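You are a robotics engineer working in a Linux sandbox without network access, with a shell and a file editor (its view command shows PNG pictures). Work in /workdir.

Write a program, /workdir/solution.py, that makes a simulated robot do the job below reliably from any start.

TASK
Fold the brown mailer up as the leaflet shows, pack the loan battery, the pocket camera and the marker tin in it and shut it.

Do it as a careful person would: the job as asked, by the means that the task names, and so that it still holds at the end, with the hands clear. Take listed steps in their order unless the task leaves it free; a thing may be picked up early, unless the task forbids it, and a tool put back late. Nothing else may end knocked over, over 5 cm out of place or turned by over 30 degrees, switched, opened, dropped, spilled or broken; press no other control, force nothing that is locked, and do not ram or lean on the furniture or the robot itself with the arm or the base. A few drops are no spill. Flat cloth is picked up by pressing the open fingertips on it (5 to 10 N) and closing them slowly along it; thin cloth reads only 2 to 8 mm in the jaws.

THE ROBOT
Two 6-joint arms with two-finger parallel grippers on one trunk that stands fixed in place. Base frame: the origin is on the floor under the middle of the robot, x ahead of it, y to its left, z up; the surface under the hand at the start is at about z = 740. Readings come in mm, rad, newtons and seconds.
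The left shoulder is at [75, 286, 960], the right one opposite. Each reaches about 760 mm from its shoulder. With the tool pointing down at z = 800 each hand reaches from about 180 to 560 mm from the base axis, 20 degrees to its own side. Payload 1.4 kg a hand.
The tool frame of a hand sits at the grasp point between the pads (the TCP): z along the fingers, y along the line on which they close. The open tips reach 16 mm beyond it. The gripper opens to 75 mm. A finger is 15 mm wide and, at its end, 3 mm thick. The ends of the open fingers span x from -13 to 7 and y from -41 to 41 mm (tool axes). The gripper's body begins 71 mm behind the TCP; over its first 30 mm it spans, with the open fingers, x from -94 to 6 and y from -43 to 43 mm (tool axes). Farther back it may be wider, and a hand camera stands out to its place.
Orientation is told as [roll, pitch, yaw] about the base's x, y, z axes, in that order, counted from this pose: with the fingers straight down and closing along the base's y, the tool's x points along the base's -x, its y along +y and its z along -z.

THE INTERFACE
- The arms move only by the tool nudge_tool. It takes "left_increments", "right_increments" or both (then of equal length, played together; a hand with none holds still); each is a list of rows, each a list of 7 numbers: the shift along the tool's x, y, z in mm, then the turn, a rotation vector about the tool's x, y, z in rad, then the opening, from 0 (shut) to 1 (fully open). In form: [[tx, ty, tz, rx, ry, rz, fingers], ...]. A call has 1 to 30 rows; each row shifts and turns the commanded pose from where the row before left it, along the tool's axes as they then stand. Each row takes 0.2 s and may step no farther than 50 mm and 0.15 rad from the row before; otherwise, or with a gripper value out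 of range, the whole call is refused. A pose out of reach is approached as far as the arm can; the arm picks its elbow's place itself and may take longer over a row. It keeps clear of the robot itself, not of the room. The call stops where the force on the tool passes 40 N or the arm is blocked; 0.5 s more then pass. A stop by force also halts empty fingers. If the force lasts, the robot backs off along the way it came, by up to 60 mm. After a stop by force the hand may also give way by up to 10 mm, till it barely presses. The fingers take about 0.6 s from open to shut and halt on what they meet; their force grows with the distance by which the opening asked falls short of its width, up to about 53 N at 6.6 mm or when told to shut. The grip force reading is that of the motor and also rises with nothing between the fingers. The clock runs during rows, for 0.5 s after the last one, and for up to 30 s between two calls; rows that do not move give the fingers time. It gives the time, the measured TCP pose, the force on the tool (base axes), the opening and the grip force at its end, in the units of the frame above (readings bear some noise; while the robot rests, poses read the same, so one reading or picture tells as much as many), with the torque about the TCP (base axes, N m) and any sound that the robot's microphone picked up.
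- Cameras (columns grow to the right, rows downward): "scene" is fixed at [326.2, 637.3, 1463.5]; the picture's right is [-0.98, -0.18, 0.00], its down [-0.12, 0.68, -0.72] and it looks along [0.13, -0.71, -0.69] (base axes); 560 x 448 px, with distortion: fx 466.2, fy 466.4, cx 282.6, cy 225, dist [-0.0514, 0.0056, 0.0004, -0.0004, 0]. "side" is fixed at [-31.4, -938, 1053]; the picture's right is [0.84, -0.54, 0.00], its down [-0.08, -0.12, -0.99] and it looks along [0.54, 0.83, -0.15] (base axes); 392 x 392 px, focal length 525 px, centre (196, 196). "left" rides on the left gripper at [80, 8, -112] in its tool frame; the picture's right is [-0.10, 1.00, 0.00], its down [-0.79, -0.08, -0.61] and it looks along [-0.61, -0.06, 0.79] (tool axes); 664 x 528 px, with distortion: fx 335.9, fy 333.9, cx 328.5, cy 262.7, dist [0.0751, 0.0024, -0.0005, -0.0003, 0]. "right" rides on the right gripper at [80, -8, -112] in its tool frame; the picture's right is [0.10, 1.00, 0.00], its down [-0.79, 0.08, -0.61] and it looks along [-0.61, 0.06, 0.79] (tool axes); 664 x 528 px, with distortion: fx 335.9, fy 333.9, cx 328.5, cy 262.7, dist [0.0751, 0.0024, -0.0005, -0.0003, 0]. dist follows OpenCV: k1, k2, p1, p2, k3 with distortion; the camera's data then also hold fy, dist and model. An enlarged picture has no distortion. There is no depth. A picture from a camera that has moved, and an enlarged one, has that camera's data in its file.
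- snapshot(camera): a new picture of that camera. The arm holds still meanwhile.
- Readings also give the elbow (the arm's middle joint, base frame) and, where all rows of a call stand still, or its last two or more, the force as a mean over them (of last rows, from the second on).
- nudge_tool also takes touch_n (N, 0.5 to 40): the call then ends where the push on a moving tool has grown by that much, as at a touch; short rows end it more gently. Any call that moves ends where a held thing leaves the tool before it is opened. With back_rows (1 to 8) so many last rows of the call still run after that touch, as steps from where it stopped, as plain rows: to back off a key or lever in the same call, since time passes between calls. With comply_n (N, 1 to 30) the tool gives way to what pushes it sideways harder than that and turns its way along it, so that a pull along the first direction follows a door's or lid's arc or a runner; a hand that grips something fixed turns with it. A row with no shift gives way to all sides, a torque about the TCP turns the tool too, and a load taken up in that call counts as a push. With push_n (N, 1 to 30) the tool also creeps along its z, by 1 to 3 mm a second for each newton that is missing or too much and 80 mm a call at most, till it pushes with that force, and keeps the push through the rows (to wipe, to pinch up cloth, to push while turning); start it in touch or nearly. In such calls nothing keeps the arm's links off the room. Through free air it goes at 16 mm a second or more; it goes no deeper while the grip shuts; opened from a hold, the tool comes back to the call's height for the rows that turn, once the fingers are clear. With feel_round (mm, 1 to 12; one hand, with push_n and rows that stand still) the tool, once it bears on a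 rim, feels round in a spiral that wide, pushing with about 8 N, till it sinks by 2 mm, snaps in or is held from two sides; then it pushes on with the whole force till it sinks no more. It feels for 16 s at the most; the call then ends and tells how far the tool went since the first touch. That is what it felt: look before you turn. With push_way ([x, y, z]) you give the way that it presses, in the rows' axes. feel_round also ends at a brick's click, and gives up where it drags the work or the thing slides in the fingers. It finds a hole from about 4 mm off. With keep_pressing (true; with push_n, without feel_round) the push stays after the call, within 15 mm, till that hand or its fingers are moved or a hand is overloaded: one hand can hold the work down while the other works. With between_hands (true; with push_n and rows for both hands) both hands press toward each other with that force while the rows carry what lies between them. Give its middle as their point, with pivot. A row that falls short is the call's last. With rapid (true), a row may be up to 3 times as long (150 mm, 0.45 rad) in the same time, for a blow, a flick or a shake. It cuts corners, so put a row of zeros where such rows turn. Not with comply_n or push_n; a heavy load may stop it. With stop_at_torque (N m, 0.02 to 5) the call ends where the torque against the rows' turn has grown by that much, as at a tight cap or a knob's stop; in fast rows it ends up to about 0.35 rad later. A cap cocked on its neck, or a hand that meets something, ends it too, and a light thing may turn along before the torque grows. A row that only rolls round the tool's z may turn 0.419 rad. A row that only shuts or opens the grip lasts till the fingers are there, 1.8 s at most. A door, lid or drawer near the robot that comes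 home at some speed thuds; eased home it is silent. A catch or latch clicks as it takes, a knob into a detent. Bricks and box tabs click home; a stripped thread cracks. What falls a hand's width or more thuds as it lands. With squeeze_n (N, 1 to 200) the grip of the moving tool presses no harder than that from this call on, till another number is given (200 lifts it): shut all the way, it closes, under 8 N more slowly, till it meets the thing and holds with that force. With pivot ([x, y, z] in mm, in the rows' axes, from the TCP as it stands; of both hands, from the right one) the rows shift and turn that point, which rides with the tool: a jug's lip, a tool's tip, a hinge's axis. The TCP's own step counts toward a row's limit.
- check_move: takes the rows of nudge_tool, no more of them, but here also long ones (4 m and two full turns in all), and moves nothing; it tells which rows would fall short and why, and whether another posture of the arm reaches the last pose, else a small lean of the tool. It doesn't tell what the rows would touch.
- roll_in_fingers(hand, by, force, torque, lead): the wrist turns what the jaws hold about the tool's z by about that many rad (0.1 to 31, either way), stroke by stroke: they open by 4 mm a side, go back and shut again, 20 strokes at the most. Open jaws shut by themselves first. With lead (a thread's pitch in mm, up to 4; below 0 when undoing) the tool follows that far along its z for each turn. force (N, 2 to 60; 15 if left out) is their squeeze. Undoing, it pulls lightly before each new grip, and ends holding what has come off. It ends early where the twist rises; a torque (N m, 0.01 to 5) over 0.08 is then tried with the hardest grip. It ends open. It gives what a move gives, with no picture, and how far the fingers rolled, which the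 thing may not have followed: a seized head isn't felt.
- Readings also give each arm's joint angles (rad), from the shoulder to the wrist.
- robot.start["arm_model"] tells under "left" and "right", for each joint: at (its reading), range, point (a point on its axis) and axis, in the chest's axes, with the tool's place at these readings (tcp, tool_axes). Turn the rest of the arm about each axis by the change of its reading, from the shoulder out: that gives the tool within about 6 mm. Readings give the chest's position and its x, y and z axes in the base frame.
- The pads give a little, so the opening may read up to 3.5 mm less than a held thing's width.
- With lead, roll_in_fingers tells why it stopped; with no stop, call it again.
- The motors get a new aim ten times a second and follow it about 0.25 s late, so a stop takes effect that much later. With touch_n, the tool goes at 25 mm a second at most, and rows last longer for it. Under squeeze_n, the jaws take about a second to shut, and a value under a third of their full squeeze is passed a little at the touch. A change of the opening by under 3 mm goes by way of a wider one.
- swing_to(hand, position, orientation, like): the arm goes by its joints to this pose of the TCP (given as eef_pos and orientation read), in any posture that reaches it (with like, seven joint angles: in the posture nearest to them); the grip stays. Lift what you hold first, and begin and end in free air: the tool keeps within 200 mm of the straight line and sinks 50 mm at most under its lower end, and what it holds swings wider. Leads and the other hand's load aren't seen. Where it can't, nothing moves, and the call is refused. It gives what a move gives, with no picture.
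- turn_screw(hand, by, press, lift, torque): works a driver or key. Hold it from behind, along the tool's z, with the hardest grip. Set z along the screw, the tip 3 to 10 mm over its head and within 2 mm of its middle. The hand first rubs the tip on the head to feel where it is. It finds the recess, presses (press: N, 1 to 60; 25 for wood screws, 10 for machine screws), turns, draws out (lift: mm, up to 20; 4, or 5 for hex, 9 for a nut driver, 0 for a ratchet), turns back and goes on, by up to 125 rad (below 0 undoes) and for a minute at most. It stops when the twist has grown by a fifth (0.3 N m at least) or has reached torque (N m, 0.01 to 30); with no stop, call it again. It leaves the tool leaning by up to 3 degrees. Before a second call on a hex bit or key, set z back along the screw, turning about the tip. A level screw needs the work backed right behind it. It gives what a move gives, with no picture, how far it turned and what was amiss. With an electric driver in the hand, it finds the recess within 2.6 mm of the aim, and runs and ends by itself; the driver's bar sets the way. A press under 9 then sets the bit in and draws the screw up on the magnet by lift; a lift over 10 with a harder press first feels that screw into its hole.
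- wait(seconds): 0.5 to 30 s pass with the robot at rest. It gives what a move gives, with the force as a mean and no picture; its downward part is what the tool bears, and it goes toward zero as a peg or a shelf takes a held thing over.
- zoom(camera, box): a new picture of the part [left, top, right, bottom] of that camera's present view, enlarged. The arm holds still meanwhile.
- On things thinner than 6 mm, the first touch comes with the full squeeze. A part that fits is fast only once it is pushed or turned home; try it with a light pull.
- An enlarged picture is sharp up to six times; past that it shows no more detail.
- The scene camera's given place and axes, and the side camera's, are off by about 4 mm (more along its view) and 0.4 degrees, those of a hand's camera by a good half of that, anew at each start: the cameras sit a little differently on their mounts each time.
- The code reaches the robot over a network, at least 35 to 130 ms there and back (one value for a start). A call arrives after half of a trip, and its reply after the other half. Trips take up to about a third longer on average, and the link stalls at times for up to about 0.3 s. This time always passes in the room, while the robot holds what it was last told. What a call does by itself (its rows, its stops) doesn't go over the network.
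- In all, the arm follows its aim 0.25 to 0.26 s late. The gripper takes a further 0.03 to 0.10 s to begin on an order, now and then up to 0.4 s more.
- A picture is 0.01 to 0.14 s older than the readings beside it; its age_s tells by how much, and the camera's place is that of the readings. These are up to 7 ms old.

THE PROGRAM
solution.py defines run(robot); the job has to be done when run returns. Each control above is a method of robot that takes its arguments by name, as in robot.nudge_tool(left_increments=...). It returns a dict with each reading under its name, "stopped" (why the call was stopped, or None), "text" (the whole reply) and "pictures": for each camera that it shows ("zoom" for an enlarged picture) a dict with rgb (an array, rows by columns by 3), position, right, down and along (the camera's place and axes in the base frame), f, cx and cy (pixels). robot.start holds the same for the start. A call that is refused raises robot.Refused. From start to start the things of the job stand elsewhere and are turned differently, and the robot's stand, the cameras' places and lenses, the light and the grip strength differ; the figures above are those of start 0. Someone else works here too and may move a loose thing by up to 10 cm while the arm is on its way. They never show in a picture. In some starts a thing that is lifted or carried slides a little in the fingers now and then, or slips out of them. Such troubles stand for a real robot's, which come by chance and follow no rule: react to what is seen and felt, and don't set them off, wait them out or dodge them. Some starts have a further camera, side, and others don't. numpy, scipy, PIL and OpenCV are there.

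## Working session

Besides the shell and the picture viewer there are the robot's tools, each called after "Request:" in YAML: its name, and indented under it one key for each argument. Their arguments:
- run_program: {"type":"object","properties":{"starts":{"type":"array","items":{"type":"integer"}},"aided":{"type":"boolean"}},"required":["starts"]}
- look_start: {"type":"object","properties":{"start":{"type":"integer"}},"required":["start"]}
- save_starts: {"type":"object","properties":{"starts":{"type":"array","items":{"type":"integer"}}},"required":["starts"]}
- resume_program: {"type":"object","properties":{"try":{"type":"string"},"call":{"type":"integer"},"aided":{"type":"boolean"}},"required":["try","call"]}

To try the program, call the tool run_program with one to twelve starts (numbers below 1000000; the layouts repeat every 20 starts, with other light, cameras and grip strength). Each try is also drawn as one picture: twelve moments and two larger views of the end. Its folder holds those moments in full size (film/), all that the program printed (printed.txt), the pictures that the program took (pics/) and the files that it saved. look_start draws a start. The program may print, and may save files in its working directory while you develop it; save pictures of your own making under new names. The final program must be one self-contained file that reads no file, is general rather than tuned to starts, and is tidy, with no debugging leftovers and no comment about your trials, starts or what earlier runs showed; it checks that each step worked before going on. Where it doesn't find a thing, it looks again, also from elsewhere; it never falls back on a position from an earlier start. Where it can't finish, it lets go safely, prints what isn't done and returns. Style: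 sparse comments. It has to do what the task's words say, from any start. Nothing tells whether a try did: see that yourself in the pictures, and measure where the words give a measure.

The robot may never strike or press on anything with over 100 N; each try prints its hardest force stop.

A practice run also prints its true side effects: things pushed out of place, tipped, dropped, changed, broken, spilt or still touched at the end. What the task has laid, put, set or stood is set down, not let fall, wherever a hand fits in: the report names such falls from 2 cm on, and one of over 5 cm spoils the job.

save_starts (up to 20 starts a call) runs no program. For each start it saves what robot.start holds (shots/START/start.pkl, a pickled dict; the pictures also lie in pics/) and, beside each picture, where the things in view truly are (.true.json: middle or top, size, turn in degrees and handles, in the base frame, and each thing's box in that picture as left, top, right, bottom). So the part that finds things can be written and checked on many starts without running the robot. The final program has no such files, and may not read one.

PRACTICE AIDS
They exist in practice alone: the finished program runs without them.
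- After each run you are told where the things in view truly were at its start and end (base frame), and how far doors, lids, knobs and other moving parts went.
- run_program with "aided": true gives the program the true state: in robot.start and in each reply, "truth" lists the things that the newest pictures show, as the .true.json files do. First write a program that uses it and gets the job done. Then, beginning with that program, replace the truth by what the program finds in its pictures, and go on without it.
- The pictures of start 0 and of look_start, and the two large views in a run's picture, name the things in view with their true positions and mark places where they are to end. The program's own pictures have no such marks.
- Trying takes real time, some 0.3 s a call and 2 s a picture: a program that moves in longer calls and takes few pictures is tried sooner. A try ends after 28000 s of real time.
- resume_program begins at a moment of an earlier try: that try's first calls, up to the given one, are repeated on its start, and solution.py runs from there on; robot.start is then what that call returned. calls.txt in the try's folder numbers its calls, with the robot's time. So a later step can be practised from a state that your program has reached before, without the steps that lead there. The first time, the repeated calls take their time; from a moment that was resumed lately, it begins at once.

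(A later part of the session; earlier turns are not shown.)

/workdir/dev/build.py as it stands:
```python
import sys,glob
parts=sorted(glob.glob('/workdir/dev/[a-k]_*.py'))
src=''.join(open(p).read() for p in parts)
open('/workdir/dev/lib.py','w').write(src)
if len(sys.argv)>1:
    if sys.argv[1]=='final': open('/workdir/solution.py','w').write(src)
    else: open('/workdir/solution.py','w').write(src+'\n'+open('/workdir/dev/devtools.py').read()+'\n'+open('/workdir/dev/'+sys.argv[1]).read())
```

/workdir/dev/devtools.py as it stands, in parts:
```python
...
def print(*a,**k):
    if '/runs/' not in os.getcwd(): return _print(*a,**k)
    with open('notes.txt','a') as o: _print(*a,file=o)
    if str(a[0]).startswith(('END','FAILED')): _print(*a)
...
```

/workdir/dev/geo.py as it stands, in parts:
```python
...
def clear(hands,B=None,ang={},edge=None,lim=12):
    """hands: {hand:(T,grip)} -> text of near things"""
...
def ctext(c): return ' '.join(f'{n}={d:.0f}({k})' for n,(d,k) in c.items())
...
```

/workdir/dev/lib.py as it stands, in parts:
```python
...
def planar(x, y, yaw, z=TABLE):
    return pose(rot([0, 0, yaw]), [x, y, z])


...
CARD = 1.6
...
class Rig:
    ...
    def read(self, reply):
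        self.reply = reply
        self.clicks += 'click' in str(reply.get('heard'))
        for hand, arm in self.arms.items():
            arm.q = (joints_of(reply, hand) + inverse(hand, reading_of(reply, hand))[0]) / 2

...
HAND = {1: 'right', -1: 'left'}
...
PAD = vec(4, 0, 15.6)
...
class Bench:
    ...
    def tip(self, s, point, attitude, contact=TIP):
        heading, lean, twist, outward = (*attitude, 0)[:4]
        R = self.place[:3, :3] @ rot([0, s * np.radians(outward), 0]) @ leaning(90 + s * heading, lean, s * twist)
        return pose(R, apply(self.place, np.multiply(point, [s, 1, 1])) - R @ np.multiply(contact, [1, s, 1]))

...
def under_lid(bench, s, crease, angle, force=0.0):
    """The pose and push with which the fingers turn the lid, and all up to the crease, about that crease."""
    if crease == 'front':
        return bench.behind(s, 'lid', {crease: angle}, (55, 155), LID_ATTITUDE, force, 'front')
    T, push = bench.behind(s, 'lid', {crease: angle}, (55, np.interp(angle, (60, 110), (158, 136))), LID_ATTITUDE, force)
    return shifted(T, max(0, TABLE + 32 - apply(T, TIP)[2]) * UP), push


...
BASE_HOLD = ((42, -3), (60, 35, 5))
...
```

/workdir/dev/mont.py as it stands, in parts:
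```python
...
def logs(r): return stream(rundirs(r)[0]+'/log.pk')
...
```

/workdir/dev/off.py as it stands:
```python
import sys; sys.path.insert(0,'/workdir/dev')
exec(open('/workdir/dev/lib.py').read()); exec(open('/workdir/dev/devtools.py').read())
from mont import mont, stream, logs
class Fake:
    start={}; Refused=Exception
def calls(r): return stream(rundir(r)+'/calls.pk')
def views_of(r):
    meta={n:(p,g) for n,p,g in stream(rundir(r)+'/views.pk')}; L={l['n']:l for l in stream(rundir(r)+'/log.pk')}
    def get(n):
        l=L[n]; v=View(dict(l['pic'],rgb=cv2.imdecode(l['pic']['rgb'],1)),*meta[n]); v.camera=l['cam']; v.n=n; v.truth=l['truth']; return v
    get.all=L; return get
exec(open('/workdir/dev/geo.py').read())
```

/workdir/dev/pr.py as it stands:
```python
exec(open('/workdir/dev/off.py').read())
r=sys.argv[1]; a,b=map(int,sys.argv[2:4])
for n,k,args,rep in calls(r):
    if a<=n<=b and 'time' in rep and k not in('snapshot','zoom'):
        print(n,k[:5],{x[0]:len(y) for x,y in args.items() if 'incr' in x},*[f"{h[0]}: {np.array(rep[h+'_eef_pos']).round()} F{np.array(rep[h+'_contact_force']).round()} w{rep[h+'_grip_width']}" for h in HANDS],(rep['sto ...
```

```bash
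cd /workdir/dev; cat b_model.py f_track.py e_setup.py; cat geo.py | head -90
```

```text
# ---------------------------------------------------------------- the mailer
# Mailer frame: origin on the table under the middle of the base, u along the front wall, v toward the lid.
# A panel on the +u side is named with '+', its mirror image with '-'.

CARD = 1.6


def symmetric(half):
    return half + [(-u, v) for u, v in half[::-1]]


def make_panels():
    ear = [(93.4, 53.2), (136, 53.2), (140.5, 58), (140.5, 85), (116, 99.5), (93.4, 101)]
    middle = {
        'base': (None, (0, 0), (1, 0), symmetric([(95.7, -51), (95.7, 51)])),
        'front': ('base', (0, -51), (-1, 0), symmetric([(5, -93), (9, -96.5), (10.5, -102.7), (93.4, -102.7), (93.4, -51)])),
        'back': ('base', (0, 51), (1, 0), symmetric([(93.4, 51), (93.4, 102.8)])),
        'lid': ('back', (0, 102.8), (1, 0), symmetric([(87.4, 102.8), (87.4, 202.2)])),
        'tuck': ('lid', (0, 202.2), (1, 0), symmetric([(83.3, 202.2), (83.3, 231), (81, 239), (74, 246.5), (65, 248.9)]))}
    sides = {
        'front ear': ('front', 93.4, [(u, -v) for u, v in ear[::-1]]),
        'back ear': ('back', 93.4, ear),
        'outer': ('base', 95.7, [(95.7, -51.6), (147.7, -51.6), (147.7, 51.6), (95.7, 51.6)]),
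        'top': ('outer', 147.7, [(147.7, -48.7), (152.6, -48.5), (152.6, 48.5), (147.7, 48.7)]),
        'inner': ('top', 152.6, [(152.6, -48.5), (203.3, -45.4), (203.3, 45.4), (152.6, 48.5)]),
        'wing': ('lid', 87.4, [(87.4, 104), (96, 106), (107, 113), (116, 123), (124, 134), (131.4, 147), (131.4, 182),
                               (87.4, 197.6)])}
    panels = {name: (parent, vec(*at, CARD / 2), vec(*axis, 0), np.array(outline, float))
              for name, (parent, at, axis, outline) in middle.items()}
    for s, mark in ((1, '+'), (-1, '-')):
        for name, (parent, u, outline) in sides.items():
            panels[name + mark] = (parent + mark if parent in sides else parent, vec(s * u, 0, CARD / 2), vec(0, -s, 0),
                                   (np.array(outline, float) * [s, 1])[::s])
    return panels


PANELS = make_panels()


def panel_frames(angles):
    """Where each panel lies in the mailer frame, given the crease angles in degrees."""
    frames = {}
    for name, (parent, at, axis, _) in PANELS.items():
        frames[name] = np.eye(4) if parent is None else frames[parent] @ about(at, axis * np.radians(angles.get(name, 0)))
    return frames


def edge_samples(outline, step):
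    points, normals = [], []
    for a, b in zip(outline, np.roll(outline, -1, 0)):
        length = np.linalg.norm(b - a)
        if length > 8:
            d = (b - a) / length
            n = max(1, int((length - 5) / step))
            for t in 2.5 + (np.arange(n) + 0.5) / n * (length - 5):
                points.append([*(a + d * t), 0])
                normals.append([d[1], -d[0], 0])
    return np.array(points), np.array(normals)


def inside(outline, p):
    a, b = outline[:, None], np.roll(outline, -1, 0)[:, None]
    rise = b[..., 1] - a[..., 1]
    cross = a[..., 0] + (p[:, 1] - a[..., 1]) * (b[..., 0] - a[..., 0]) / np.where(rise == 0, 1e-9, rise)
    return (((a[..., 1] > p[:, 1]) != (b[..., 1] > p[:, 1])) & (p[:, 0] < cross)).sum(0) % 2 == 1


def blank_rim():
    parts = [edge_samples(panel[3], 5) for panel in PANELS.values()]
    points, normals = (np.vstack(x) for x in zip(*parts))
    free = ~np.any([inside(panel[3], points + k * normals) for panel in PANELS.values() for k in (1, 6)], 0)
    return points[free] + [0, 0, CARD], normals[free]


RIM, RIM_NORMALS = blank_rim()


# ---------------------------------------------------------------- following the mailer as it is folded

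NAMES = list(PANELS)
CORNERS = np.array([np.vstack([p[3], np.repeat(p[3][-1:], 13 - len(p[3]), 0)]) for p in PANELS.values()])


def lineage(name):
    return [] if name is None else lineage(PANELS[name][0]) + [name]


def panel_edges():
    """Points along all outlines: place, outward normal, panel, and whether the card is cut there."""
    parts = [edge_samples(panel[3], 6) for panel in PANELS.values()]
    points, normals = (np.vstack(x) for x in zip(*parts))
    cut = ~np.any([inside(panel[3], points + 0.7 * normals) for panel in PANELS.values()], 0)
    return points + [0, 0, CARD / 2], normals, np.repeat(np.arange(len(parts)), [len(p[0]) for p in parts]), cut


EDGE_POINTS, EDGE_NORMALS, EDGE_PANEL, EDGE_CUT = panel_edges()
CARRIES = np.array([[a in lineage(b) for b in NAMES] for a in NAMES])


def first_hits(frames, eye, points):
    """How far along the line from the eye to each point (at 1) the nearest panel lies."""
    start = np.einsum('pk,pkj->pj', eye - frames[:, :3, 3], frames[:, :3, :3]) - [0, 0, CARD / 2]
    rays = (points - eye) @ frames[:, :3, :3]
    t = -start[:, 2:] / (rays[..., 2] + 1e-9)
    x, y = start[:, :1] + t * rays[..., 0], start[:, 1:2] + t * rays[..., 1]
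    low, high = CORNERS.min(1), CORNERS.max(1)
    p, n = np.nonzero((t > 0) & (x > low[:, :1]) & (x < high[:, :1]) & (y > low[:, 1:]) & (y < high[:, 1:]))
    a, b, x, y = CORNERS[p, :-1], CORNERS[p, 1:], x[p, n, None], y[p, n, None]
    b = np.concatenate([b[:, :-1], a[:, :1]], 1)
    rise = b[..., 1] - a[..., 1]
    hit = (((a[..., 1] > y) != (b[..., 1] > y))
           & (x < a[..., 0] + (y - a[..., 1]) * (b[..., 0] - a[..., 0]) / np.where(rise == 0, 1e-9, rise))).sum(1) % 2 == 1
    nearest = np.full(len(points), np.inf)
    np.minimum.at(nearest, n[hit], t[p, n][hit])
    return nearest


def edge_layers(view):
    """Per pixel: red tint, strength of lines, card, mat."""
    if not hasattr(view, 'layers'):
        smooth = cv2.GaussianBlur(view.rgb, (0, 0), 1.0)
        light = np.log(cv2.GaussianBlur(view.rgb[..., 1], (0, 0), 0.7) + 12)
        lines = cv2.GaussianBlur(np.hypot(*np.gradient(light)), (0, 0), 1.2)
        view.layers = np.dstack([np.clip(tints(view.rgb)[0], -0.55, 0.25), lines, is_card(smooth), is_mat(smooth)]).astype(np.float32)
    return view.layers


def match_edges(view, frames, reach, chosen=slice(None)):
    """For the model's edges in view: point, panel, normal, how far out along it the edge shows, if found, if it could be."""
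    eye, F = view.place[:3, 3], frames[EDGE_PANEL[chosen]]
    P = np.einsum('nij,nj->ni', F[:, :3, :3], EDGE_POINTS[chosen]) + F[:, :3, 3]
    out = np.einsum('nij,nj->ni', F[:, :3, :3], EDGE_NORMALS[chosen])
    along, distance = np.cross(F[:, :3, 2], out), np.linalg.norm(P - eye, axis=1)
    m = np.cross(P - eye, along) / distance[:, None]
    size = np.linalg.norm(m, axis=1)
    m *= (np.where((m * out).sum(1) < 0, -1, 1) / (size + 1e-9))[:, None]
    own, beyond = (first_hits(frames, eye, np.vstack([P - 0.3 * m, P + 3 * m])).reshape(2, -1) - 1) * distance
    outline = np.isinf(beyond)
    use = (own > -3) & (size > 0.3) & (outline | (EDGE_CUT[chosen] & (beyond > 4))) & ((P - eye) @ view.place[:3, 2] > 0.55 * distance)
    P, m, along, outline, F = (x[use] for x in (P, m, along, outline, F))
    if not len(P):
        return P, EDGE_PANEL[:0], m, np.zeros(0), np.zeros(0, bool), np.zeros(0, bool)
    step = max(0.4, reach / 20)
    side, half = int(round(max(2.4 / step, 2))), int(round(max(0.8 / step, 1)))
    offsets = step * np.arange(-int(reach / step) - side, int(reach / step) + side + 1)
    uv = view.project(P + (outline * CARD / 2 * abs((m * F[:, :3, 2]).sum(1)))[:, None] * m)
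    across, tangent = view.project(P + m) - view.project(P), view.project(P + along) - view.project(P)
    line = np.float32(uv[:, None] + across[:, None] * offsets[:, None])
    red, lines, card, mat = sum(cv2.remap(edge_layers(view), line + np.float32(k * tangent[:, None]), None, cv2.INTER_LINEAR)
                                for k in (-2, 0, 2)).transpose(2, 0, 1) / 3
    drop = (np.roll(red, half, 1) - np.roll(red, -half, 1))[:, side:-side] / 0.15
    ridge = (lines[:, side:-side] - (lines[:, :-2 * side] + lines[:, 2 * side:]) / 2) / 0.012
    score = np.where(outline[:, None], drop, ridge)
    valid = (card[:, :-2 * side] > 0.6) & (np.where(outline[:, None], mat, card)[:, 2 * side:] > 0.6) & (score > 1)
    valid[:, 1:-1] &= (score[:, 1:-1] >= score[:, :-2]) & (score[:, 1:-1] >= score[:, 2:])
    at, height = peaks(score, valid * np.exp(-0.7 * (offsets[side:-side] / reach) ** 2) * np.minimum(1, 4 / np.maximum(score, 1)))
    clear = (card + mat)[:, [0, -1]].min(1) > 0.6
    return P, EDGE_PANEL[chosen][use], m, offsets[side] + step * at, height > 0, clear & (outline | (card[:, -1] > 0.6))


def stacked(place, angles):
    return place @ np.array(list(panel_frames(angles).values()))


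def support(views, place, angles, chosen=slice(None), reach=2.4):
    """The numbers of model edge points that the pictures confirm and that they refute."""
    matches = [match_edges(view, stacked(place, angles), reach, chosen) for view in views]
    return sum(m[4].sum() for m in matches), sum((m[5] & ~m[4]).sum() for m in matches)


def refine(views, place, angles, spreads, reaches, slip=15.0):
    """Fits the place and the creases named in spreads to the edges; returns them with the standard errors."""
    free = [NAMES.index(name) for name in spreads]
    x0 = np.r_[place[:2, 3], np.degrees(yaw_of(place)), [angles.get(name, 0) for name in spreads]]
    x, prior = x0.copy(), np.diag(np.r_[slip, slip, slip / 2, list(spreads.values())] ** -2.0)
    for reach in reaches:
        frames = stacked(place, angles)
        P, panel, m, miss, found, _ = (np.concatenate(a) for a in zip(*[match_edges(view, frames, reach) for view in views]))
        P, panel, m, miss = P[found], panel[found], m[found], miss[found]
        turns = [(place[:3, 3], UP, True)] + [(apply(frames[i], PANELS[NAMES[i]][1]), frames[i, :3, :3] @ PANELS[NAMES[i]][2],
                                               CARRIES[i, panel]) for i in free]
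        J = np.column_stack([m[:, :2]] + [(np.cross(axis, P - at) * m).sum(1) * moved * np.pi / 180 for at, axis, moved in turns])
        step = np.zeros(len(x))
        for scale in np.array([0.8, 0.4, 0.25, 0.2]) * reach:
            weight = 0.25 / (1 + ((miss - J @ step) / max(scale, 0.6)) ** 2) / max(scale, 0.6) ** 2
            normal = J.T @ (J * weight[:, None]) + prior
            step = np.linalg.solve(normal, J.T @ (weight * miss) + prior @ (x0 - x))
        x += step
        place, angles = planar(x[0], x[1], np.radians(x[2])), {**angles, **dict(zip(spreads, x[3:]))}
    return place, angles, dict(zip(('x', 'y', 'yaw', *spreads), np.sqrt(np.diag(np.linalg.inv(normal)))))


def search(views, place, angles):
    """The place near a poor guess at which the most of the mailer falls on card."""
    points = np.vstack([apply(F, EDGE_POINTS[EDGE_PANEL == i][::4] - 4 * EDGE_NORMALS[EDGE_PANEL == i][::4])
                        for i, F in enumerate(panel_frames(angles).values())])
    shifts = np.stack(np.meshgrid(*[np.arange(-120, 121, 8.0)] * 2, [0]), -1).reshape(-1, 3)
    maps = [edge_layers(view)[..., 2] - 2 * edge_layers(view)[..., 3] for view in views]
    best = (-np.inf, place)
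    for yaw in np.radians(np.arange(-60, 61, 5)):
        turned = about(apply(place, points.mean(0)), yaw * UP) @ place
        P = apply(turned, points) + shifts[:, None]
        scores = sum(cv2.remap(m, np.float32(view.project(P)), None, cv2.INTER_NEAREST).mean(1) for m, view in zip(maps, views))
        scores = scores - np.linalg.norm(shifts, axis=1) / 2000 - abs(yaw) / 20
        best = max(best, (scores.max(), shifted(turned, shifts[scores.argmax()])), key=lambda x: x[0])
    return best[1]


def follow(views, place, angles, ranges, locked):
    """The mailer's place and crease angles. Creases named in ranges are searched there; the rest stay near their values."""
    place, angles, _ = refine(views, place, angles, {}, (30, 20, 12, 8, 5))
    loose = {name: 3.0 for name in NAMES[1:] if abs(angles[name]) > 1 and name not in locked}
    for name, (low, high) in ranges.items():
        chosen, tries = CARRIES[NAMES.index(name), EDGE_PANEL], np.arange(low, high + 1, 5.0)
        scores = [np.dot(support(views, place, {**angles, name: a}, chosen, 4), (1, -0.7)) - abs(a - angles.get(name, 0)) / 30 for a in tries]
        angles = {**angles, name: tries[np.argmax(scores)]}
        loose[name] = 8.0
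    return refine(views, place, angles, loose, (8, 5, 3, 2.4))


def track(views, place, angles, ranges, locked):
    """Follows the mailer from where it was; looks for it farther off if the pictures do not bear that out."""
    fit = follow(views, place, angles, ranges, locked)
    confirmed, refuted = support(views, *fit[:2])
    note('support', confirmed, refuted)
    if confirmed < 30 + 1.5 * refuted:
        other = follow(views, search(views, place, angles), angles, ranges, locked)
        note('searched', *support(views, *other[:2]))
        if np.dot(support(views, *other[:2]), (1, -0.7)) > confirmed - 0.7 * refuted + 10:
            return other
    return fit


# ---------------------------------------------------------------- finding the blank

def viewpoint(rig, hand, spot, distance, lean, twist):
    """A pose from which the hand camera has a spot in the free part of its picture."""
    shoulder = vec(60, 300 * SIDE[hand], 0)
    heading = np.degrees(np.arctan2(*(spot - shoulder)[1::-1]))
    for more in range(0, 45, 5):
        R = leaning(heading, lean + more, twist)
        T = pose(R, spot - distance * R @ unit([-0.36, 0, 1]) - R @ rig[hand].mount[:3, 3])
        if rig[hand].solve(T)[1] > 0.12 and T[2, 3] > TABLE + 65 and apply(T, rig[hand].mount[:3, 3])[0] > 205:
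            return T
    return None


def take_views(rig, hand, spot, stances):
    """Looks at a spot from each (distance, lean, twist) in reach; returns (joint angles, play, view) of each."""
    arm, views = rig[hand], []
    for stance in stances:
        T = viewpoint(rig, hand, spot, *stance)
        if T is not None:
            rig.play({hand: rig.sweep(hand, T, 1.0) + [(T, 1.0, FREE)]})
            rig.settle(hand)
            views.append((arm.q, arm.way, rig.look(hand)))
    rig.play({hand: rig.sweep(hand, parked(hand))})
    return views


def add_sightings(rig, hand, views, blank):
    for q, play, view in views:
        view.place = rig[hand].true(q) @ rig[hand].mount
        seen = fit_blank(view, blank)
        if seen is not None:
            rig.sightings.append((hand, q, play, len(rig.places), *seen))


def align_scene(rig, blank):
    view = rig.look('scene', apply(blank, [0, 50, 0]), 260)
    seen = fit_blank(view, blank, 25)
    if seen is not None:
        R = rot(np.cross(unit(view.place[:3, :3] @ seen[0][:3, 3]), unit(blank[:3, 3] - view.place[:3, 3])))
        rig.scene_error = about(view.place[:3, 3], rotvec(R)) @ rig.scene_error
        note('scene', difference(inv(blank) @ rig.scene_error @ view.given @ seen[0]) * [1, 1, 1, 57, 57, 57])
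    return view


def survey(rig):
    """Finds the blank, and calibrates both arms and their cameras on it."""
    rig.play({hand: rig.sweep(hand, parked(hand), 1.0) for hand in HANDS})
    pictures = [rig.look('scene')]
    for hand in HANDS:
        pictures += [view for *_, view in take_views(rig, hand, vec(460, 170 * SIDE[hand], TABLE), ((400, 0, 0),))]
    blank, share = find_blank(pictures)
    if share < 0.5:
        raise Unfinished('the mailer was not found')
    for hand in HANDS:
        views = take_views(rig, hand, apply(blank, [0, 25, 0]),
                           ((300, 0, 0), (260, 10, 70), (260, 30, 20), (240, 25, -60), (250, 5, -85), (230, 10, 0)))
        mount = fit_mount([view for *_, view in views], rig[hand].mount)
        if mount is None:
            raise Unfinished('the fingers do not show in the hand camera')
        rig[hand].mount = mount
        add_sightings(rig, hand, views, blank)
    blank = rig.calibrate(blank)
    align_scene(rig, blank)
    return blank


def resurvey(rig, blank):
    """Calibrates further on the blank where it is going to be folded."""
    for hand in HANDS:
        add_sightings(rig, hand, take_views(rig, hand, apply(blank, [-30 * SIDE[hand], 20, 0]),
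                                            ((330, 36, 0), (240, 35, -70), (230, 20, 50))), blank)
    blank = rig.calibrate(blank)
    align_scene(rig, blank)
    return blank
from scipy.spatial import ConvexHull, cKDTree
def _hull(P,step):
    P=np.array(P,float); h=ConvexHull(P); out=[P[h.vertices]]
    for s in h.simplices:
        a,b,c=P[s]; n=int(max(np.linalg.norm(a-b),np.linalg.norm(a-c),np.linalg.norm(b-c))/step*1.5)+1
        out.append([a+(b-a)*i/n+(c-a)*j/n for i in range(n+1) for j in range(n+1-i)])
    S=np.vstack(out); _,i=np.unique(np.round(S/step),axis=0,return_index=True)
    return P,h.simplices,np.vstack([P[h.vertices],S[i]])
def _box(x,y,z): return [(a,b,c) for a in x for b in y for c in z]
def _cyl(a,b,r):
    a,b=np.array(a,float),np.array(b,float); R=tool_axes(b-a,[.3,.5,.8]); t=np.arange(10)*np.pi/5
    ring=np.c_[np.cos(t),np.sin(t),0*t]@R.T*r; return np.vstack([a+ring,b+ring])
_S=[(15.6,-6,2.4),(12,-10,3.8),(-10,-32,7.7),(-40,-62,20),(-58,-90,30),(-68,-90,30)]
FING=[_hull(_box((a[1],6),(0,a[2]),(a[0],))+_box((b[1],6),(0,b[2]),(b[0],)),st) for a,b,st in zip(_S,_S[1:],(2,4,6,8,10))]
TOOLP={'body':_hull(_box((-94,6),(-43,43),(-71,-86)),10),'body2':_hull(_box((-85,-10),(-30,30),(-86,-105)),12),'motor':_hull(_cyl((-44,0,-86),(-44,0,-200),30),12),
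 'stick':_hull(_box((-20,80),(-8,8),(-115,-126)),10),'cam':_hull(_box((68,106),(-24,24),(-102,-138)),10)}
LINKS={(3,'j5'):_hull(_cyl((30,0,-74),(92,0,-74),32),14),(3,'j4'):_hull(_cyl((0,-40,0),(0,40,0),34),14),(3,'l4'):_hull(_box((0,50),(-28,28),(-70,10)),14),
 (2,'fore'):_hull(_cyl((0,0,55),(245,0,60),38),18),(1,'upper'):_hull(_cyl((0,0,0),(0,0,280),45),22)}
def bodies(hand,T,grip):
    q,m=inverse(hand,T); F=chain(hand,q); out=[]
    for s in (1,-1):
        M=T@pose(np.diag([1.,s,1]),[0,s*37.5*grip,0])
        out+=[('finger' if i>1 else 'tip',M,h) for i,h in enumerate(FING)]
    out+=[(k,T,h) for k,h in TOOLP.items()]+[(k,F[i],h) for (i,k),h in LINKS.items()]
    return out,m
def cloud(hand,T,grip):
    b,m=bodies(hand,T,grip)
    return np.vstack([apply(M,h[2]) for _,M,h in b]),np.concatenate([[k]*len(h[2]) for k,_,h in b]),m
def panel_dist(P,outline):
    a=outline; d=np.roll(outline,-1,0)-a
    t=np.clip(((P[:,None,:2]-a)*d).sum(2)/(d*d).sum(1),0,1); e=np.linalg.norm(P[:,None,:2]-a-t[...,None]*d,axis=2).min(1)
    return np.hypot(np.where(inside(outline,P),0,e),P[:,2]-CARD/2)-CARD/2
def clear(hands,B=None,ang={},edge=None,lim=12):
    """hands: {hand:(T,grip)} -> text of near things"""
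    C={h:cloud(h,*x) for h,x in hands.items()}; out={}
    for h,(P,k,m) in C.items():
        out[h[0]+':reach']=(m*100,'')
        nt=k!='tip'; i=P[nt,2].argmin(); out[h[0]+':table']=(P[nt,2][i]-TABLE,k[nt][i])
        nu=k!='upper'; d=np.linalg.norm(np.maximum(np.abs(P[nu]-[0,0,830])-[165,430,30],0),axis=1); out[h[0]+':shelf']=(d.min(),k[nu][d.argmin()])
        if edge is not None:
            d=((edge+440+(P[:,2]-TABLE)*.45)-P[:,0])*.9; out[h[0]+':leaflet']=(d.min(),k[d.argmin()])
        if B is not None:
            near=P[:,2]<TABLE+260; Q=apply(inv(B),P[near])
            for n,F in panel_frames(ang).items():
                L=apply(inv(F),Q); ok=abs(L[:,2])<lim+2
                if ok.any(): d=panel_dist(L[ok],PANELS[n][3]); out[h[0]+':'+n]=(d.min(),k[near][ok][d.argmin()])
    if len(C)==2:
        (P,k,_),(Q,l,_)=C.values(); d,j=cKDTree(P).query(Q,distance_upper_bound=60); i=d.argmin()
        if d[i]<60: out['arms']=(d[i]-3,k[j[i]]+'/'+l[i])
    return {n:x for n,x in out.items() if x[0]<lim}
def ctext(c): return ' '.join(f'{n}={d:.0f}({k})' for n,(d,k) in c.items())
def draw(hands,B=None,ang={},eye=(-1,.6,.9),at=None,size=420,span=520,label=''):
    R=tool_axes(-np.array(eye,float),np.cross(-np.array(eye,float),UP)); at=B[:3,3]+[0,0,70] if at is None else at; faces=[]
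    def add(P,col):
        n=np.cross(P[1]-P[0],P[2]-P[0]); n/=np.linalg.norm(n)+1e-9; Q=(P-at)@R
        faces.append((Q,np.array(col)*(.55+.45*abs(n@unit([.3,.5,.8])))))
    for h,(T,g) in hands.items():
        for k,M,(P,S,_) in bodies(h,T,g)[0]:
            P=apply(M,P)
            for s in S: add(P[s],(120,120,200) if h=='left' else (200,110,110))
    polys=[]
    if B is not None:
        for n,F in panel_frames(ang).items():
            o=PANELS[n][3]; P=apply(B@F,np.c_[o,0*o[:,0]+.8]); add(P[[0,len(P)//3,2*len(P)//3]+[]],(215,175,120)); faces[-1]=((P-at)@R,faces[-1][1]); polys.append(len(faces)-1)
    im=np.full((size,size,3),(90,140,135),'u1'); zb=np.full((size,size),1e9); yy,xx=np.mgrid[:size,:size]
    for i,(Q,col) in enumerate(faces):
        uv=Q[:,:2]*size/span+size/2; lo=np.clip(uv.min(0).astype(int),0,size); hi=np.clip(uv.max(0).astype(int)+2,0,size)
        if (hi<=lo).any(): continue
        m=np.zeros((hi[1]-lo[1],hi[0]-lo[0]),'u1'); pts=np.int32(uv-lo); cv2.fillPoly(m,[pts],1)
        if i in polys: cv2.polylines(m,[pts],True,2)
        c=np.linalg.lstsq(np.c_[uv,np.ones(len(uv))],Q[:,2],rcond=None)[0]; sl=np.s_[lo[1]:hi[1],lo[0]:hi[0]]
        z=np.clip(c[0]*xx[sl]+c[1]*yy[sl]+c[2],Q[:,2].min(),Q[:,2].max())-(m==2); ok=(m>0)&(z<zb[sl]); zb[sl][ok]=z[ok]; im[sl][ok]=col; im[sl][ok&(m==2)]=(60,40,20)
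    cv2.putText(im,label,(4,14),0,.45,(255,255,0),1); return im
def sheet(ims,cols,path='/workdir/pics/m.png'):
    ims=list(ims)
    while len(ims)%cols: ims.append(np.zeros_like(ims[0]))
    cv2.imwrite(path,np.vstack([np.hstack(ims[i:i+cols]) for i in range(0,len(ims),cols)])[:,:,::-1])
```

```bash
cd /workdir/dev; python3 pr.py 58s1 143 149; ls ../runs | tr '\n' ' ' | cut -c1-2500; echo; grep -l "ear" ../runs/0[34]*/solution.py | tr '\n' ' '; echo; for r in ../runs/0[34]*; do grep -H "fe[+-]=" $r/printed.txt $r/notes.txt 2>/dev/null | head -3 | cut -c1-170; done | head -40
```

```text
143 nudge {'r': 2} l: [554.  88. 784.] F[-1.  1. -0.] w0.0 r: [444.  14. 765.] F[ 2. -1.  3.] w0.1 
144 nudge {'r': 4} l: [554.  88. 784.] F[-0. -0. -0.] w0.0 r: [443.   8. 757.] F[-0.  0. 16.] w0.1 
145 nudge {'l': 11} l: [512.  94. 822.] F[ 8.  2. -6.] w0.0 r: [436.   9. 757.] F[-3. -1. 18.] w0.1 
147 wait {} l: [512.  95. 822.] F[ 7.  1. -6.] w0.0 r: [436.   9. 757.] F[-4. -2. 18.] w0.1 
148 nudge {'l': 11} l: [558.  91. 784.] F[-3.  0.  1.] w0.0 r: [436.   8. 757.] F[-1. -1. 17.] w0.1 
149 nudge {'l': 5} l: [554. 190. 784.] F[-3. -1.  0.] w0.0 r: [436.   9. 757.] F[-1. -2. 16.] w0.1 
002_start9 003_start1 004_start1 004_start16 005_start7 006_start7 007_start7 008_start7 009_start7 010_start7 011_start7 012_start7 013_start7 014_start7 015_start7 016_start7 017_start7 018_start7 019_start7 020_start7 021_start7 022_start7 023_start7 024_start7 025_start7 026_start7 027_start7 028_start7 029_start7 030_start7 031_start7 032_start7 033_start7 034_start7 035_start7 036_start7 037_start7 038_start7 039_start7 040_start7 041_start7 042_start7 043_start7 044_start7 045_start7 046_start7 047_start7 048_start7 049_start7 050_start7 051_start7 052_start7 053_start7 054_start0 054_start11 054_start13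 054_start15 054_start18 054_start19 054_start2 054_start3 054_start4 054_start5 054_start6 054_start9 055_start18 055_start2 056_start18 056_start2 056_start4 056_start7 057_start18 058_start0 058_start1 058_start15 058_start18 058_start2 058_start3 058_start4 058_start6 058_start7 058_start8 

../runs/030_start7/solution.py ../runs/031_start7/solution.py ../runs/032_start7/solution.py ../runs/033_start7/solution.py ../runs/034_start7/solution.py ../runs/035_start7/solution.py ../runs/036_start7/solution.py ../runs/037_start7/solution.py ../runs/038_start7/solution.py ../runs/039_start7/solution.py ../runs/040_start7/solution.py ../runs/041_start7/solution.py ../runs/042_start7/solution.py ../runs/043_start7/solution.py ../runs/044_start7/solution.py ../runs/045_start7/solution.py ../runs/046_start7/solution.py ../runs/047_start7/solution.py ../runs/048_start7/solution.py ../runs/049_start7/solution.py 
```

```bash
cd /workdir/dev; python3 build.py; S=-1 python3 dry.py 405 3 -90 3 2>&1 | cut -c1-260 | head -50; cat off.py; grep -n "def fold_ear" -A22 ../runs/034_start7/solution.py; grep -n "def start_creases" -A22 old/i_fold.py
```

```text
31 shift<start_creases 5 l:wing-=-0(finger@0)
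40 raise_back 4 l:wing-=-1(finger@3)
41 bend_by_lid<raise_back 32 l:lid=1(finger@0) l:wing-=-1(finger@0)
42 bend_by_lid<raise_back 12 l:wing-=-1(finger@11)
49 bend_wing 8 l:wing-=-1(finger@4)
68 swing<fold_ear 21 l:front ear-=1(finger@20)
69 swing<fold_ear 9 l:front ear-=2(finger@0)
86 swing<fold_ear 21 r:front ear+=1(finger@20)
87 swing<fold_ear 9 r:front ear+=2(finger@0)
121 second_side 10 r:top+=-1(finger@6) r:inner+=-1(finger@8)
123 second_side 10 r:top+=-1(finger@2) r:inner+=-1(finger@0)
136 bring<clamp<fold_wing 4 r:front=3(finger@3)
137 grasp<clamp<fold_wing 6 r:front=3(finger@0)
138 clamp<fold_wing 2 r:front=3(finger@0)
149 fold_wing 12 l:wing-=-1(finger@10)
150 fold_wing<shut 8 l:wing-=-1(finger@4) l:tuck=0(finger@4)
151 fold_wing 7 l:lid=2(finger@0) l:tuck=2(finger@0) l:wing-=-1(finger@2)
154 unclamp<shut 3 r:front=3(finger@0)
155 shift<unclamp<shut 4 r:front=3(finger@0)
158 bring<clamp<fold_wing 4 l:front=3(finger@3)
159 grasp<clamp<fold_wing 6 l:front=3(finger@0)
160 clamp<fold_wing 2 l:front=3(finger@0)
165 bend_wing 15 r:wing+=-1(finger@2)
171 fold_wing 12 r:wing+=-1(finger@4)
172 fold_wing<shut 8 r:wing+=-1(finger@4) r:tuck=0(finger@4)
173 fold_wing 7 r:lid=2(finger@0) r:tuck=2(finger@0) r:wing+=-1(finger@0)
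183 unclamp<shut 3 l:front=3(finger@0)
184 shift<unclamp<shut 4 l:front=3(finger@0)
192 shut_lid<shut 6 l:lid=-1(finger@2) l:wing-=-1(finger@2)
193 shut_lid<shut 6 l:tuck=-1(finger@2) l:lid=-1(finger@5) l:wing-=0(finger@4)
194 shut_lid<shut 5 l:tuck=-1(finger@0) l:lid=-1(finger@4)
196 shut_lid 12 l:tuck=-1(finger@11) l:lid=-1(finger@11)
200 calls 594.0 s
import sys; sys.path.insert(0,'/workdir/dev')
exec(open('/workdir/dev/lib.py').read()); exec(open('/workdir/dev/devtools.py').read())
from mont import mont, stream, logs
class Fake:
    start={}; Refused=Exception
def calls(r): return stream(rundir(r)+'/calls.pk')
def views_of(r):
    meta={n:(p,g) for n,p,g in stream(rundir(r)+'/views.pk')}; L={l['n']:l for l in stream(rundir(r)+'/log.pk')}
    def get(n):
        l=L[n]; v=View(dict(l['pic'],rgb=cv2.imdecode(l['pic']['rgb'],1)),*meta[n]); v.camera=l['cam']; v.n=n; v.truth=l['truth']; return v
    get.all=L; return get
exec(open('/workdir/dev/geo.py').read())
886:def fold_ear(bench, s, wall):
887-    panel, keys = wall + ' ear', EAR_KEYS[wall]
888-    spot = (127, 66 if wall == 'back' else -66)
889-    first = bench.behind(s, panel + MARK[s], {**bench.angles, panel + MARK[s]: keys[0][0]}, spot, keys[0][1:])[0]
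890-    bench.bring(s, shifted(first, bench.push(s, 45, 0, 8)), 0.0, 20, 70)
891-    bench.go(s, first, step=12)
892-    swing(bench, s, panel, spot, keys, 0.4)
893-    show(bench, panel + ' over')
894-    bench.rig.robot.wait(seconds=8)
895-    swing(bench, s, panel, spot, (keys[3], keys[2], (80, *keys[2][1:])))
896-    bench.angles[panel + MARK[s]] = 85
897-    bench.go(s, shifted(bench.rig[HAND[s]].target, bench.push(s, 55, 0, 25)))
898-    show(bench, panel + ' done')
899-
900-
901-def carry_front(bench, s, u, start, attitude=(45, 38, 45)):
902-    """Takes the front wall up by its edge, then over by its face."""
903-    T = bench.tip(s, (u, 0, 0), attitude)
904-    points = apply(inv(bench.place) @ T, FINGERS)
905-    rise = min(17.0, 51.7 * way(start)[1] - 6)
906-    ahead = points[abs(points[:, 2] - rise) < 2, 1].max()
907-
908-    def at(angle, radius, press=0.0, lift=0.0):
```

```bash
cd /workdir; for r in 030 031 032 033 034 035 036; do echo == $r; head -c 900 runs/${r}_start7/printed.txt; done; cat dev/t7.py
```

```text
== 030
 115 held:  front=15 back=31 front ear-=1 top-=20 inner-=1 | 0,1,1 tilt 0
 118 front 50:  front=27 back=31 front ear+=1 front ear-=1 top-=20 | 0,0,0 tilt 0
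 120 front 158:  front=8 back=29 front ear+=1 front ear-=1 top-=20 | -2,23,9 tilt 0
 124 front rel:  front=15 back=29 front ear-=1 top-=20 inner-=1 | -2,23,10 tilt 0
CK front 124 t 242.4
 128 held flap:  front=15 back=29 front ear+=1 front ear-=1 top-=20 inner-=1 | 1,-0,0 tilt 0
 132 back over:  front=15 front ear+=1 back ear+=-2 front ear-=1 top-=20 inner-=1 | -2,11,4 tilt 0
 136 back rel:  back ear+=-1 wing+=18 front ear-=1 top-=20 inner-=1 | -2,11,4 tilt 0
CK walls 136 t 278.3
stopped: stopped in row 12 (right hand): the force on the tool passed its limit at 40 N (the readings are from after the stop); the commanded pose is now the measured one
stopped: stopped in row 6 (right hand): the force on the tool passed its limit at 40 N (== 031
 98 held front:  front=12 back=4 front ear+=1 outer+=-2 wing+=10 front ear-=1 outer-=1 | -4,12,2 tilt 18
 101 front 82:  front=77 back=7 lid=3 front ear+=1 outer+=-1 wing+=17 front ear-=1 | -3,-38,3 tilt 79
 104 front down:  front=26 front ear+=1 top+=-1 wing+=16 front ear-=1 | -4,-2,3 tilt 26
 106 front free:  front=33 front ear+=1 top+=-1 wing+=18 front ear-=1 outer-=1 | -5,-2,1 tilt 14
 109 held base:  front=34 back=22 lid=6 front ear+=1 wing+=38 | -4,2,3 tilt 0
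CK held 109 t 207.3
 116 held flap:  back=27 lid=2 wing+=21 front ear-=1 outer-=1 top-=20 inner-=1 | -8,-11,-4 tilt 1
 118 back over:  lid=17 front ear+=1 back ear+=-5 wing+=19 front ear-=1 back ear-=-7 top-=20 inner-=1 | 0,-4,-2 tilt 0
 123 back rel:  front=34 back=87 lid=4 wing+=19 front ear-=1 back ear-=-1 top-=20 inner-=1 | 0,-4,-2 tilt 0
CK back 123 t 247.6
 126 front edge:  front=63 back=87 lid=4 front ear+=1 front ear-=== 032
 155 front ear over:  front=78 front ear+=87 back ear+=80 top+=1 front ear-=142 back ear-=-1 top-=20 inner-=1 | -0,1,0 tilt 0
 159 front ear done:  front ear+=87 back ear+=80 top+=1 wing+=19 front ear-=84 back ear-=-1 top-=20 inner-=1 | -1,1,0 tilt 0
 163 back ear over:  back=81 front ear+=87 back ear+=80 top+=1 front ear-=84 back ear-=142 top-=20 | -1,1,1 tilt 0
 167 back ear done:  front ear+=87 back ear+=80 top+=1 front ear-=84 back ear-=84 top-=20 inner-=1 | -1,1,1 tilt 0
 172 held:  front=78 back=80 lid=4 front ear+=87 back ear+=80 top+=1 wing+=19 front ear-=84 back ear-=84 | -1,1,1 tilt 0
CK ears 172 t 376.2
 176 pinched 1.3:  front=78 back=80 front ear+=87 back ear+=80 top+=1 front ear-=84 back ear-=84 outer-=1 top-=35 inner-=9 | 0,-0,0 tilt 0
 178 raised:  front=78 back=80 front ear+=87 back ear+=80 front ear-=88 back ear-=88 outer-=83 top-=17 inner-=-1 | -1,-0,-1 tilt 0
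 181 rel== 033
 184 over:  front=78 back=80 front ear+=87 back ear+=80 front ear-=93 back ear-=91 outer-=91 top-=47 inner-=12 | 0,0,0 tilt 0
 187 astride:  front=79 back=80 front ear+=87 back ear+=80 front ear-=90 back ear-=89 outer-=86 top-=64 inner-=53 | 0,0,0 tilt 0
 189 down:  front=79 back=80 front ear+=87 back ear+=80 top+=1 front ear-=89 back ear-=89 outer-=89 top-=66 inner-=85 | 0,0,0 tilt 0
 191 shut 5.9:  front=80 back=81 front ear+=87 back ear+=80 top+=1 front ear-=90 back ear-=90 outer-=90 top-=65 inner-=115 | 0,0,0 tilt 0
 192 shut:  front=80 back=81 front ear+=87 back ear+=80 top+=1 front ear-=90 back ear-=90 outer-=90 top-=65 inner-=115 | 0,0,0 tilt 0
 194 open:  front=80 back=81 front ear+=87 back ear+=80 top+=1 front ear-=89 back ear-=89 outer-=90 top-=60 inner-=110 | 0,0,0 tilt 0
 197 done:  front=80 back=81 lid=4 front ear+=87 back ear+=80 top+=1 wing+=19 front ear-=84 back ear-=84 |== 034
 184 over:  front=78 back=80 front ear+=87 back ear+=80 front ear-=93 back ear-=91 outer-=91 top-=47 inner-=12 | 0,0,0 tilt 0
 189 shut 6.4:  front=80 back=81 front ear+=87 back ear+=80 top+=1 front ear-=90 back ear-=90 outer-=90 top-=64 inner-=115 | 0,0,0 tilt 0
 191 down 6.4 [91.6 -2.2 21.2]:  front=80 back=81 front ear+=87 back ear+=80 top+=1 front ear-=90 back ear-=90 outer-=90 top-=64 inner-=116 | 0,0,0 tilt 0
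 193 down 6.3 [92.8 -4.1 12.6]:  front=81 back=81 front ear+=87 back ear+=80 top+=1 front ear-=90 back ear-=90 outer-=90 top-=62 inner-=118 | 0,0,0 tilt 0
 195 down 6.3 [94.5 -8.7  2.5]:  front=81 back=81 front ear+=87 back ear+=80 top+=1 front ear-=90 back ear-=90 outer-=90 top-=60 inner-=119 | -1,-0,0 tilt 0
 198 open:  front=81 back=81 front ear+=87 back ear+=80 top+=1 front ear-=89 back ear-=90 outer-=90 top-=56 inner-=117 | -1,-0,0 tilt 0
 201 done:  front=81 back=81 lid=== 035
advanced to 189
Traceback (most recent call last):
  File "solution.py", line 1097, in run
    zoomh(b,'right',(91,0,2),20)
    ~~~~~^^^^^^^^^^^^^^^^^^^^^^^
  File "solution.py", line 1085, in zoomh
    rig.look(hand,[u-1.25*r,w-r,u+1.25*r,w+r])
    ~~~~~~~~^^^^^^^^^^^^^^^^^^^^^^^^^^^^^^^^^^
  File "solution.py", line 536, in look
    picture = self.robot.zoom(camera=camera, box=[float(x) for x in box])['pictures']['zoom']
              ~~~~~~~~~~~~~~~^^^^^^^^^^^^^^^^^^^^^^^^^^^^^^^^^^^^^^^^^^^^
  File "solution.py", line 982, in f
    r=getattr(s.r,k)(**a); s.n+=1; s.note(r)
advanced to 189
 198 up 12.4:  front=81 back=81 lid=4 wing+=19 front ear-=89 back ear-=89 outer-=90 top-=59 inner-=111 | -4,-3,0 tilt 13
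 201 mid 6.4 [97.2 -8.7 22.8]:  front=81 back=81 lid=4 wing+=19 front ear-=90 back ear-=90 outer-=90 top-=61 inner-=119 | -5,-7,-1 tilt 1
 203 low 6.5 [97.  -6.   8.2]:  front=82 back=82 lid=4 wing+=19 front ear-=90 back ear-=90 outer-=90 top-=60 inner-=119 | -4,-4,0 tilt 0
 207 up 11.6:  front=81 back=81 lid=3 wing+=19 front ear-=89 back ear-=89 outer-=90 top-=59 inner-=114 | -5,-3,0 tilt 18
 210 mid 6.2 [96.4 -9.  24.9]:  front=81 back=81 lid=3 wing+=19 front ear-=90 back ear-=90 outer-=90 top-=60 inner-=120 | -5,-7,0 tilt 15
 212 low 6.2 [95.4 -7.8  8.7]:  front=81 back=82 lid=3 wing+=19 front ear-=90 back ear-=90 outer-=90 top-=60 inner-=120 | -3,-1,0 tilt 0
exec(open('/workdir/dev/off.py').read())
for att in [(h,l,t) for h in (55,65,75) for l in (25,32,40) for t in (-15,0,15,30)]:
    out=[]
    for xc,s in ((345,1),(345,-1),(445,-1)):
        b=Bench(None,planar(xc,0,-np.pi/2)); T=b.tip(s,(-10,-71,CARD),att,PAD)
        ang={'front':76,'top'+MARK[s]:21}; B=b.place@inv(panel_frames(ang)['front'])
        o=under_lid(b,-s,'front',76)[0]
        c=clear({HAND[s]:(T,0),HAND[-s]:(o,0)},B,ang,None,25); h=HAND[s][0]
        out.append(ctext({k:v for k,v in c.items() if (k[0]==h or k=='arms') and k[2:] not in('front','table') and v[1]!='tip'}))
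    print(att,'|',out[0][:90],'|',out[2][:60])
```

```bash
cd /workdir/dev; cat > t8.py <<'E'
exec(open('/workdir/dev/off.py').read())
for r in ('58s0','58s1','58s3','58s6','58s2'):
    for l in logs(r):
        if 'lifted' in l['tag'] or 'propped' in l['tag']:
            T={t['name']:t for t in l['truth']}
            if r=='58s0' and 'lifted' in l['tag']: print(T['brown mailer'],T.get('brown mailer left lid wing'))
            print(r,l['tag'],{k[13:]:np.round(t['centre']).astype(int).tolist() for k,t in T.items() if 'wing' in k or k=='brown mailer' or 'front ear' in k})
b=Bench(None,planar(405,0,-np.pi/2))
for spot,att in (((-10,30),(80,25,-45)),BASE_HOLD,((20,0),(60,35,5)),((20,5),(55,38,10)),((0,0),(55,38,10))):
  for back in (50,75,95,105):
    s=1; T=b.tip(s,(*spot,CARD),att,PAD); ang={'front':33,'back':back,'top+':21,'wing-':35}
    c=clear({HAND[s]:(T,0),HAND[-s]:(under_lid(b,-s,'back',back)[0],0)},b.place,ang,None,22)
    print(spot,att,back,ctext({k:v for k,v in c.items() if (k[0]=='r' or k=='arms') and v[1]!='tip' and k[2:] not in('table','base')}))
E
python3 t8.py | cut -c1-420
```

```text
{'name': 'brown mailer', 'centre': [389.0, 6.0, 783.0], 'size': [191.0, 102.0, 2.0], 'yaw': -91.0, 'tilt': 21, 'foot_top_z': [758.0, 807.0]} {'name': 'brown mailer left lid wing', 'centre': [536.0, 113.0, 831.0], 'handles': [[547.0, 130.0, 834.0]], 'moves': 'turns', 'axis': [0.94, 0.0, 0.35], 'pivot': [534.0, 94.0, 831.0], 'now': 0.0, 'shut_open': [90.0, 0.0]}
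58s0 163 lifted {'': [389, 6, 783], 'left lid wing': [536, 113, 831], 'right front ear': [317, -109, 762]}
58s0 167 propped {'': [398, -23, 761], 'left lid wing': [557, 71, 794], 'right front ear': [315, -132, 746]}
58s1 128 lifted {'': [402, 8, 781], 'left lid wing': [546, 117, 832], 'right front ear': [332, -108, 758]}
58s1 132 propped {'': [404, 3, 770], 'left lid wing': [549, 110, 821], 'right front ear': [333, -113, 747]}
58s3 135 lifted {'': [339, -19, 782], 'right lid wing': [484, -128, 832], 'left front ear': [268, 97, 760], 'left lid wing': [483, 85, 842]}
58s3 139 propped {'': [344, 17, 760], 'right lid wing': [500, -82, 787], 'left front ear': [263, 128, 754]}
58s6 155 lifted {'': [396, -6, 781], 'right lid wing': [544, -109, 832], 'left front ear': [321, 108, 758], 'left lid wing': [536, 104, 840]}
58s6 159 propped {'': [404, 29, 763], 'right lid wing': [565, -64, 792], 'left front ear': [319, 137, 756]}
58s2 154 lifted {'': [433, 6, 781], 'left lid wing': [580, 111, 829], 'right front ear': [359, -109, 761]}
58s2 158 propped {'': [450, -19, 762], 'left lid wing': [613, 70, 792], 'right front ear': [365, -126, 743]}
58s2 205 lifted {'': [447, -5, 772], 'left lid wing': [599, 92, 820], 'right front ear': [365, -114, 769]}
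58s2 209 propped {'': [449, -5, 761], 'left lid wing': [599, 92, 816], 'right front ear': [372, -117, 749]}
58s2 232 lifted {'': [431, -21, 773], 'right front ear': [366, -141, 782], 'left lid wing': [546, 103, 845], 'right lid wing': [564, -107, 868]}
58s2 236 propped {'': [434, -23, 747], 'left lid wing': [559, 96, 808], 'right front ear': [378, -147, 754], 'right lid wing': [588, -113, 790]}
(-10, 30) (80, 25, -45) 50 r:lid=2(body) r:tuck=22(body)
(-10, 30) (80, 25, -45) 75 r:back=-1(finger) r:lid=-1(body2) r:tuck=-1(j5) arms=9(finger/tip)
(-10, 30) (80, 25, -45) 95 r:lid=-1(finger) r:tuck=-1(motor) r:wing+=21(body) arms=15(finger/tip)
(-10, 30) (80, 25, -45) 105 r:back=-1(finger) r:lid=-1(finger) r:tuck=14(stick)
(42, -3) (60, 35, 5) 50 
(42, -3) (60, 35, 5) 75 
(42, -3) (60, 35, 5) 95 r:lid=-0(body) r:tuck=1(j5) r:wing+=21(body)
(42, -3) (60, 35, 5) 105 r:lid=-1(finger) r:tuck=-1(j5) r:wing+=6(body)
(20, 0) (60, 35, 5) 50 r:front ear+=20(cam)
(20, 0) (60, 35, 5) 75 r:front ear+=20(cam)
(20, 0) (60, 35, 5) 95 r:lid=0(body) r:tuck=0(j5) r:front ear+=20(cam)
(20, 0) (60, 35, 5) 105 r:lid=-1(body) r:tuck=-0(j5) r:front ear+=20(cam) r:wing+=14(body)
(20, 5) (55, 38, 10) 50 r:front ear+=13(cam)
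(20, 5) (55, 38, 10) 75 r:front ear+=13(cam)
(20, 5) (55, 38, 10) 95 r:lid=-0(body) r:tuck=5(body) r:front ear+=13(cam)
(20, 5) (55, 38, 10) 105 r:back=22(finger) r:lid=-1(finger) r:tuck=-0(j5) r:front ear+=13(cam) r:wing+=15(body)
(0, 0) (55, 38, 10) 50 r:front ear+=6(cam)
(0, 0) (55, 38, 10) 75 r:front ear+=6(cam)
(0, 0) (55, 38, 10) 95 r:lid=1(body) r:tuck=7(body) r:front ear+=6(cam)
(0, 0) (55, 38, 10) 105 r:lid=-1(finger) r:tuck=-0(j5) r:front ear+=6(cam)
```

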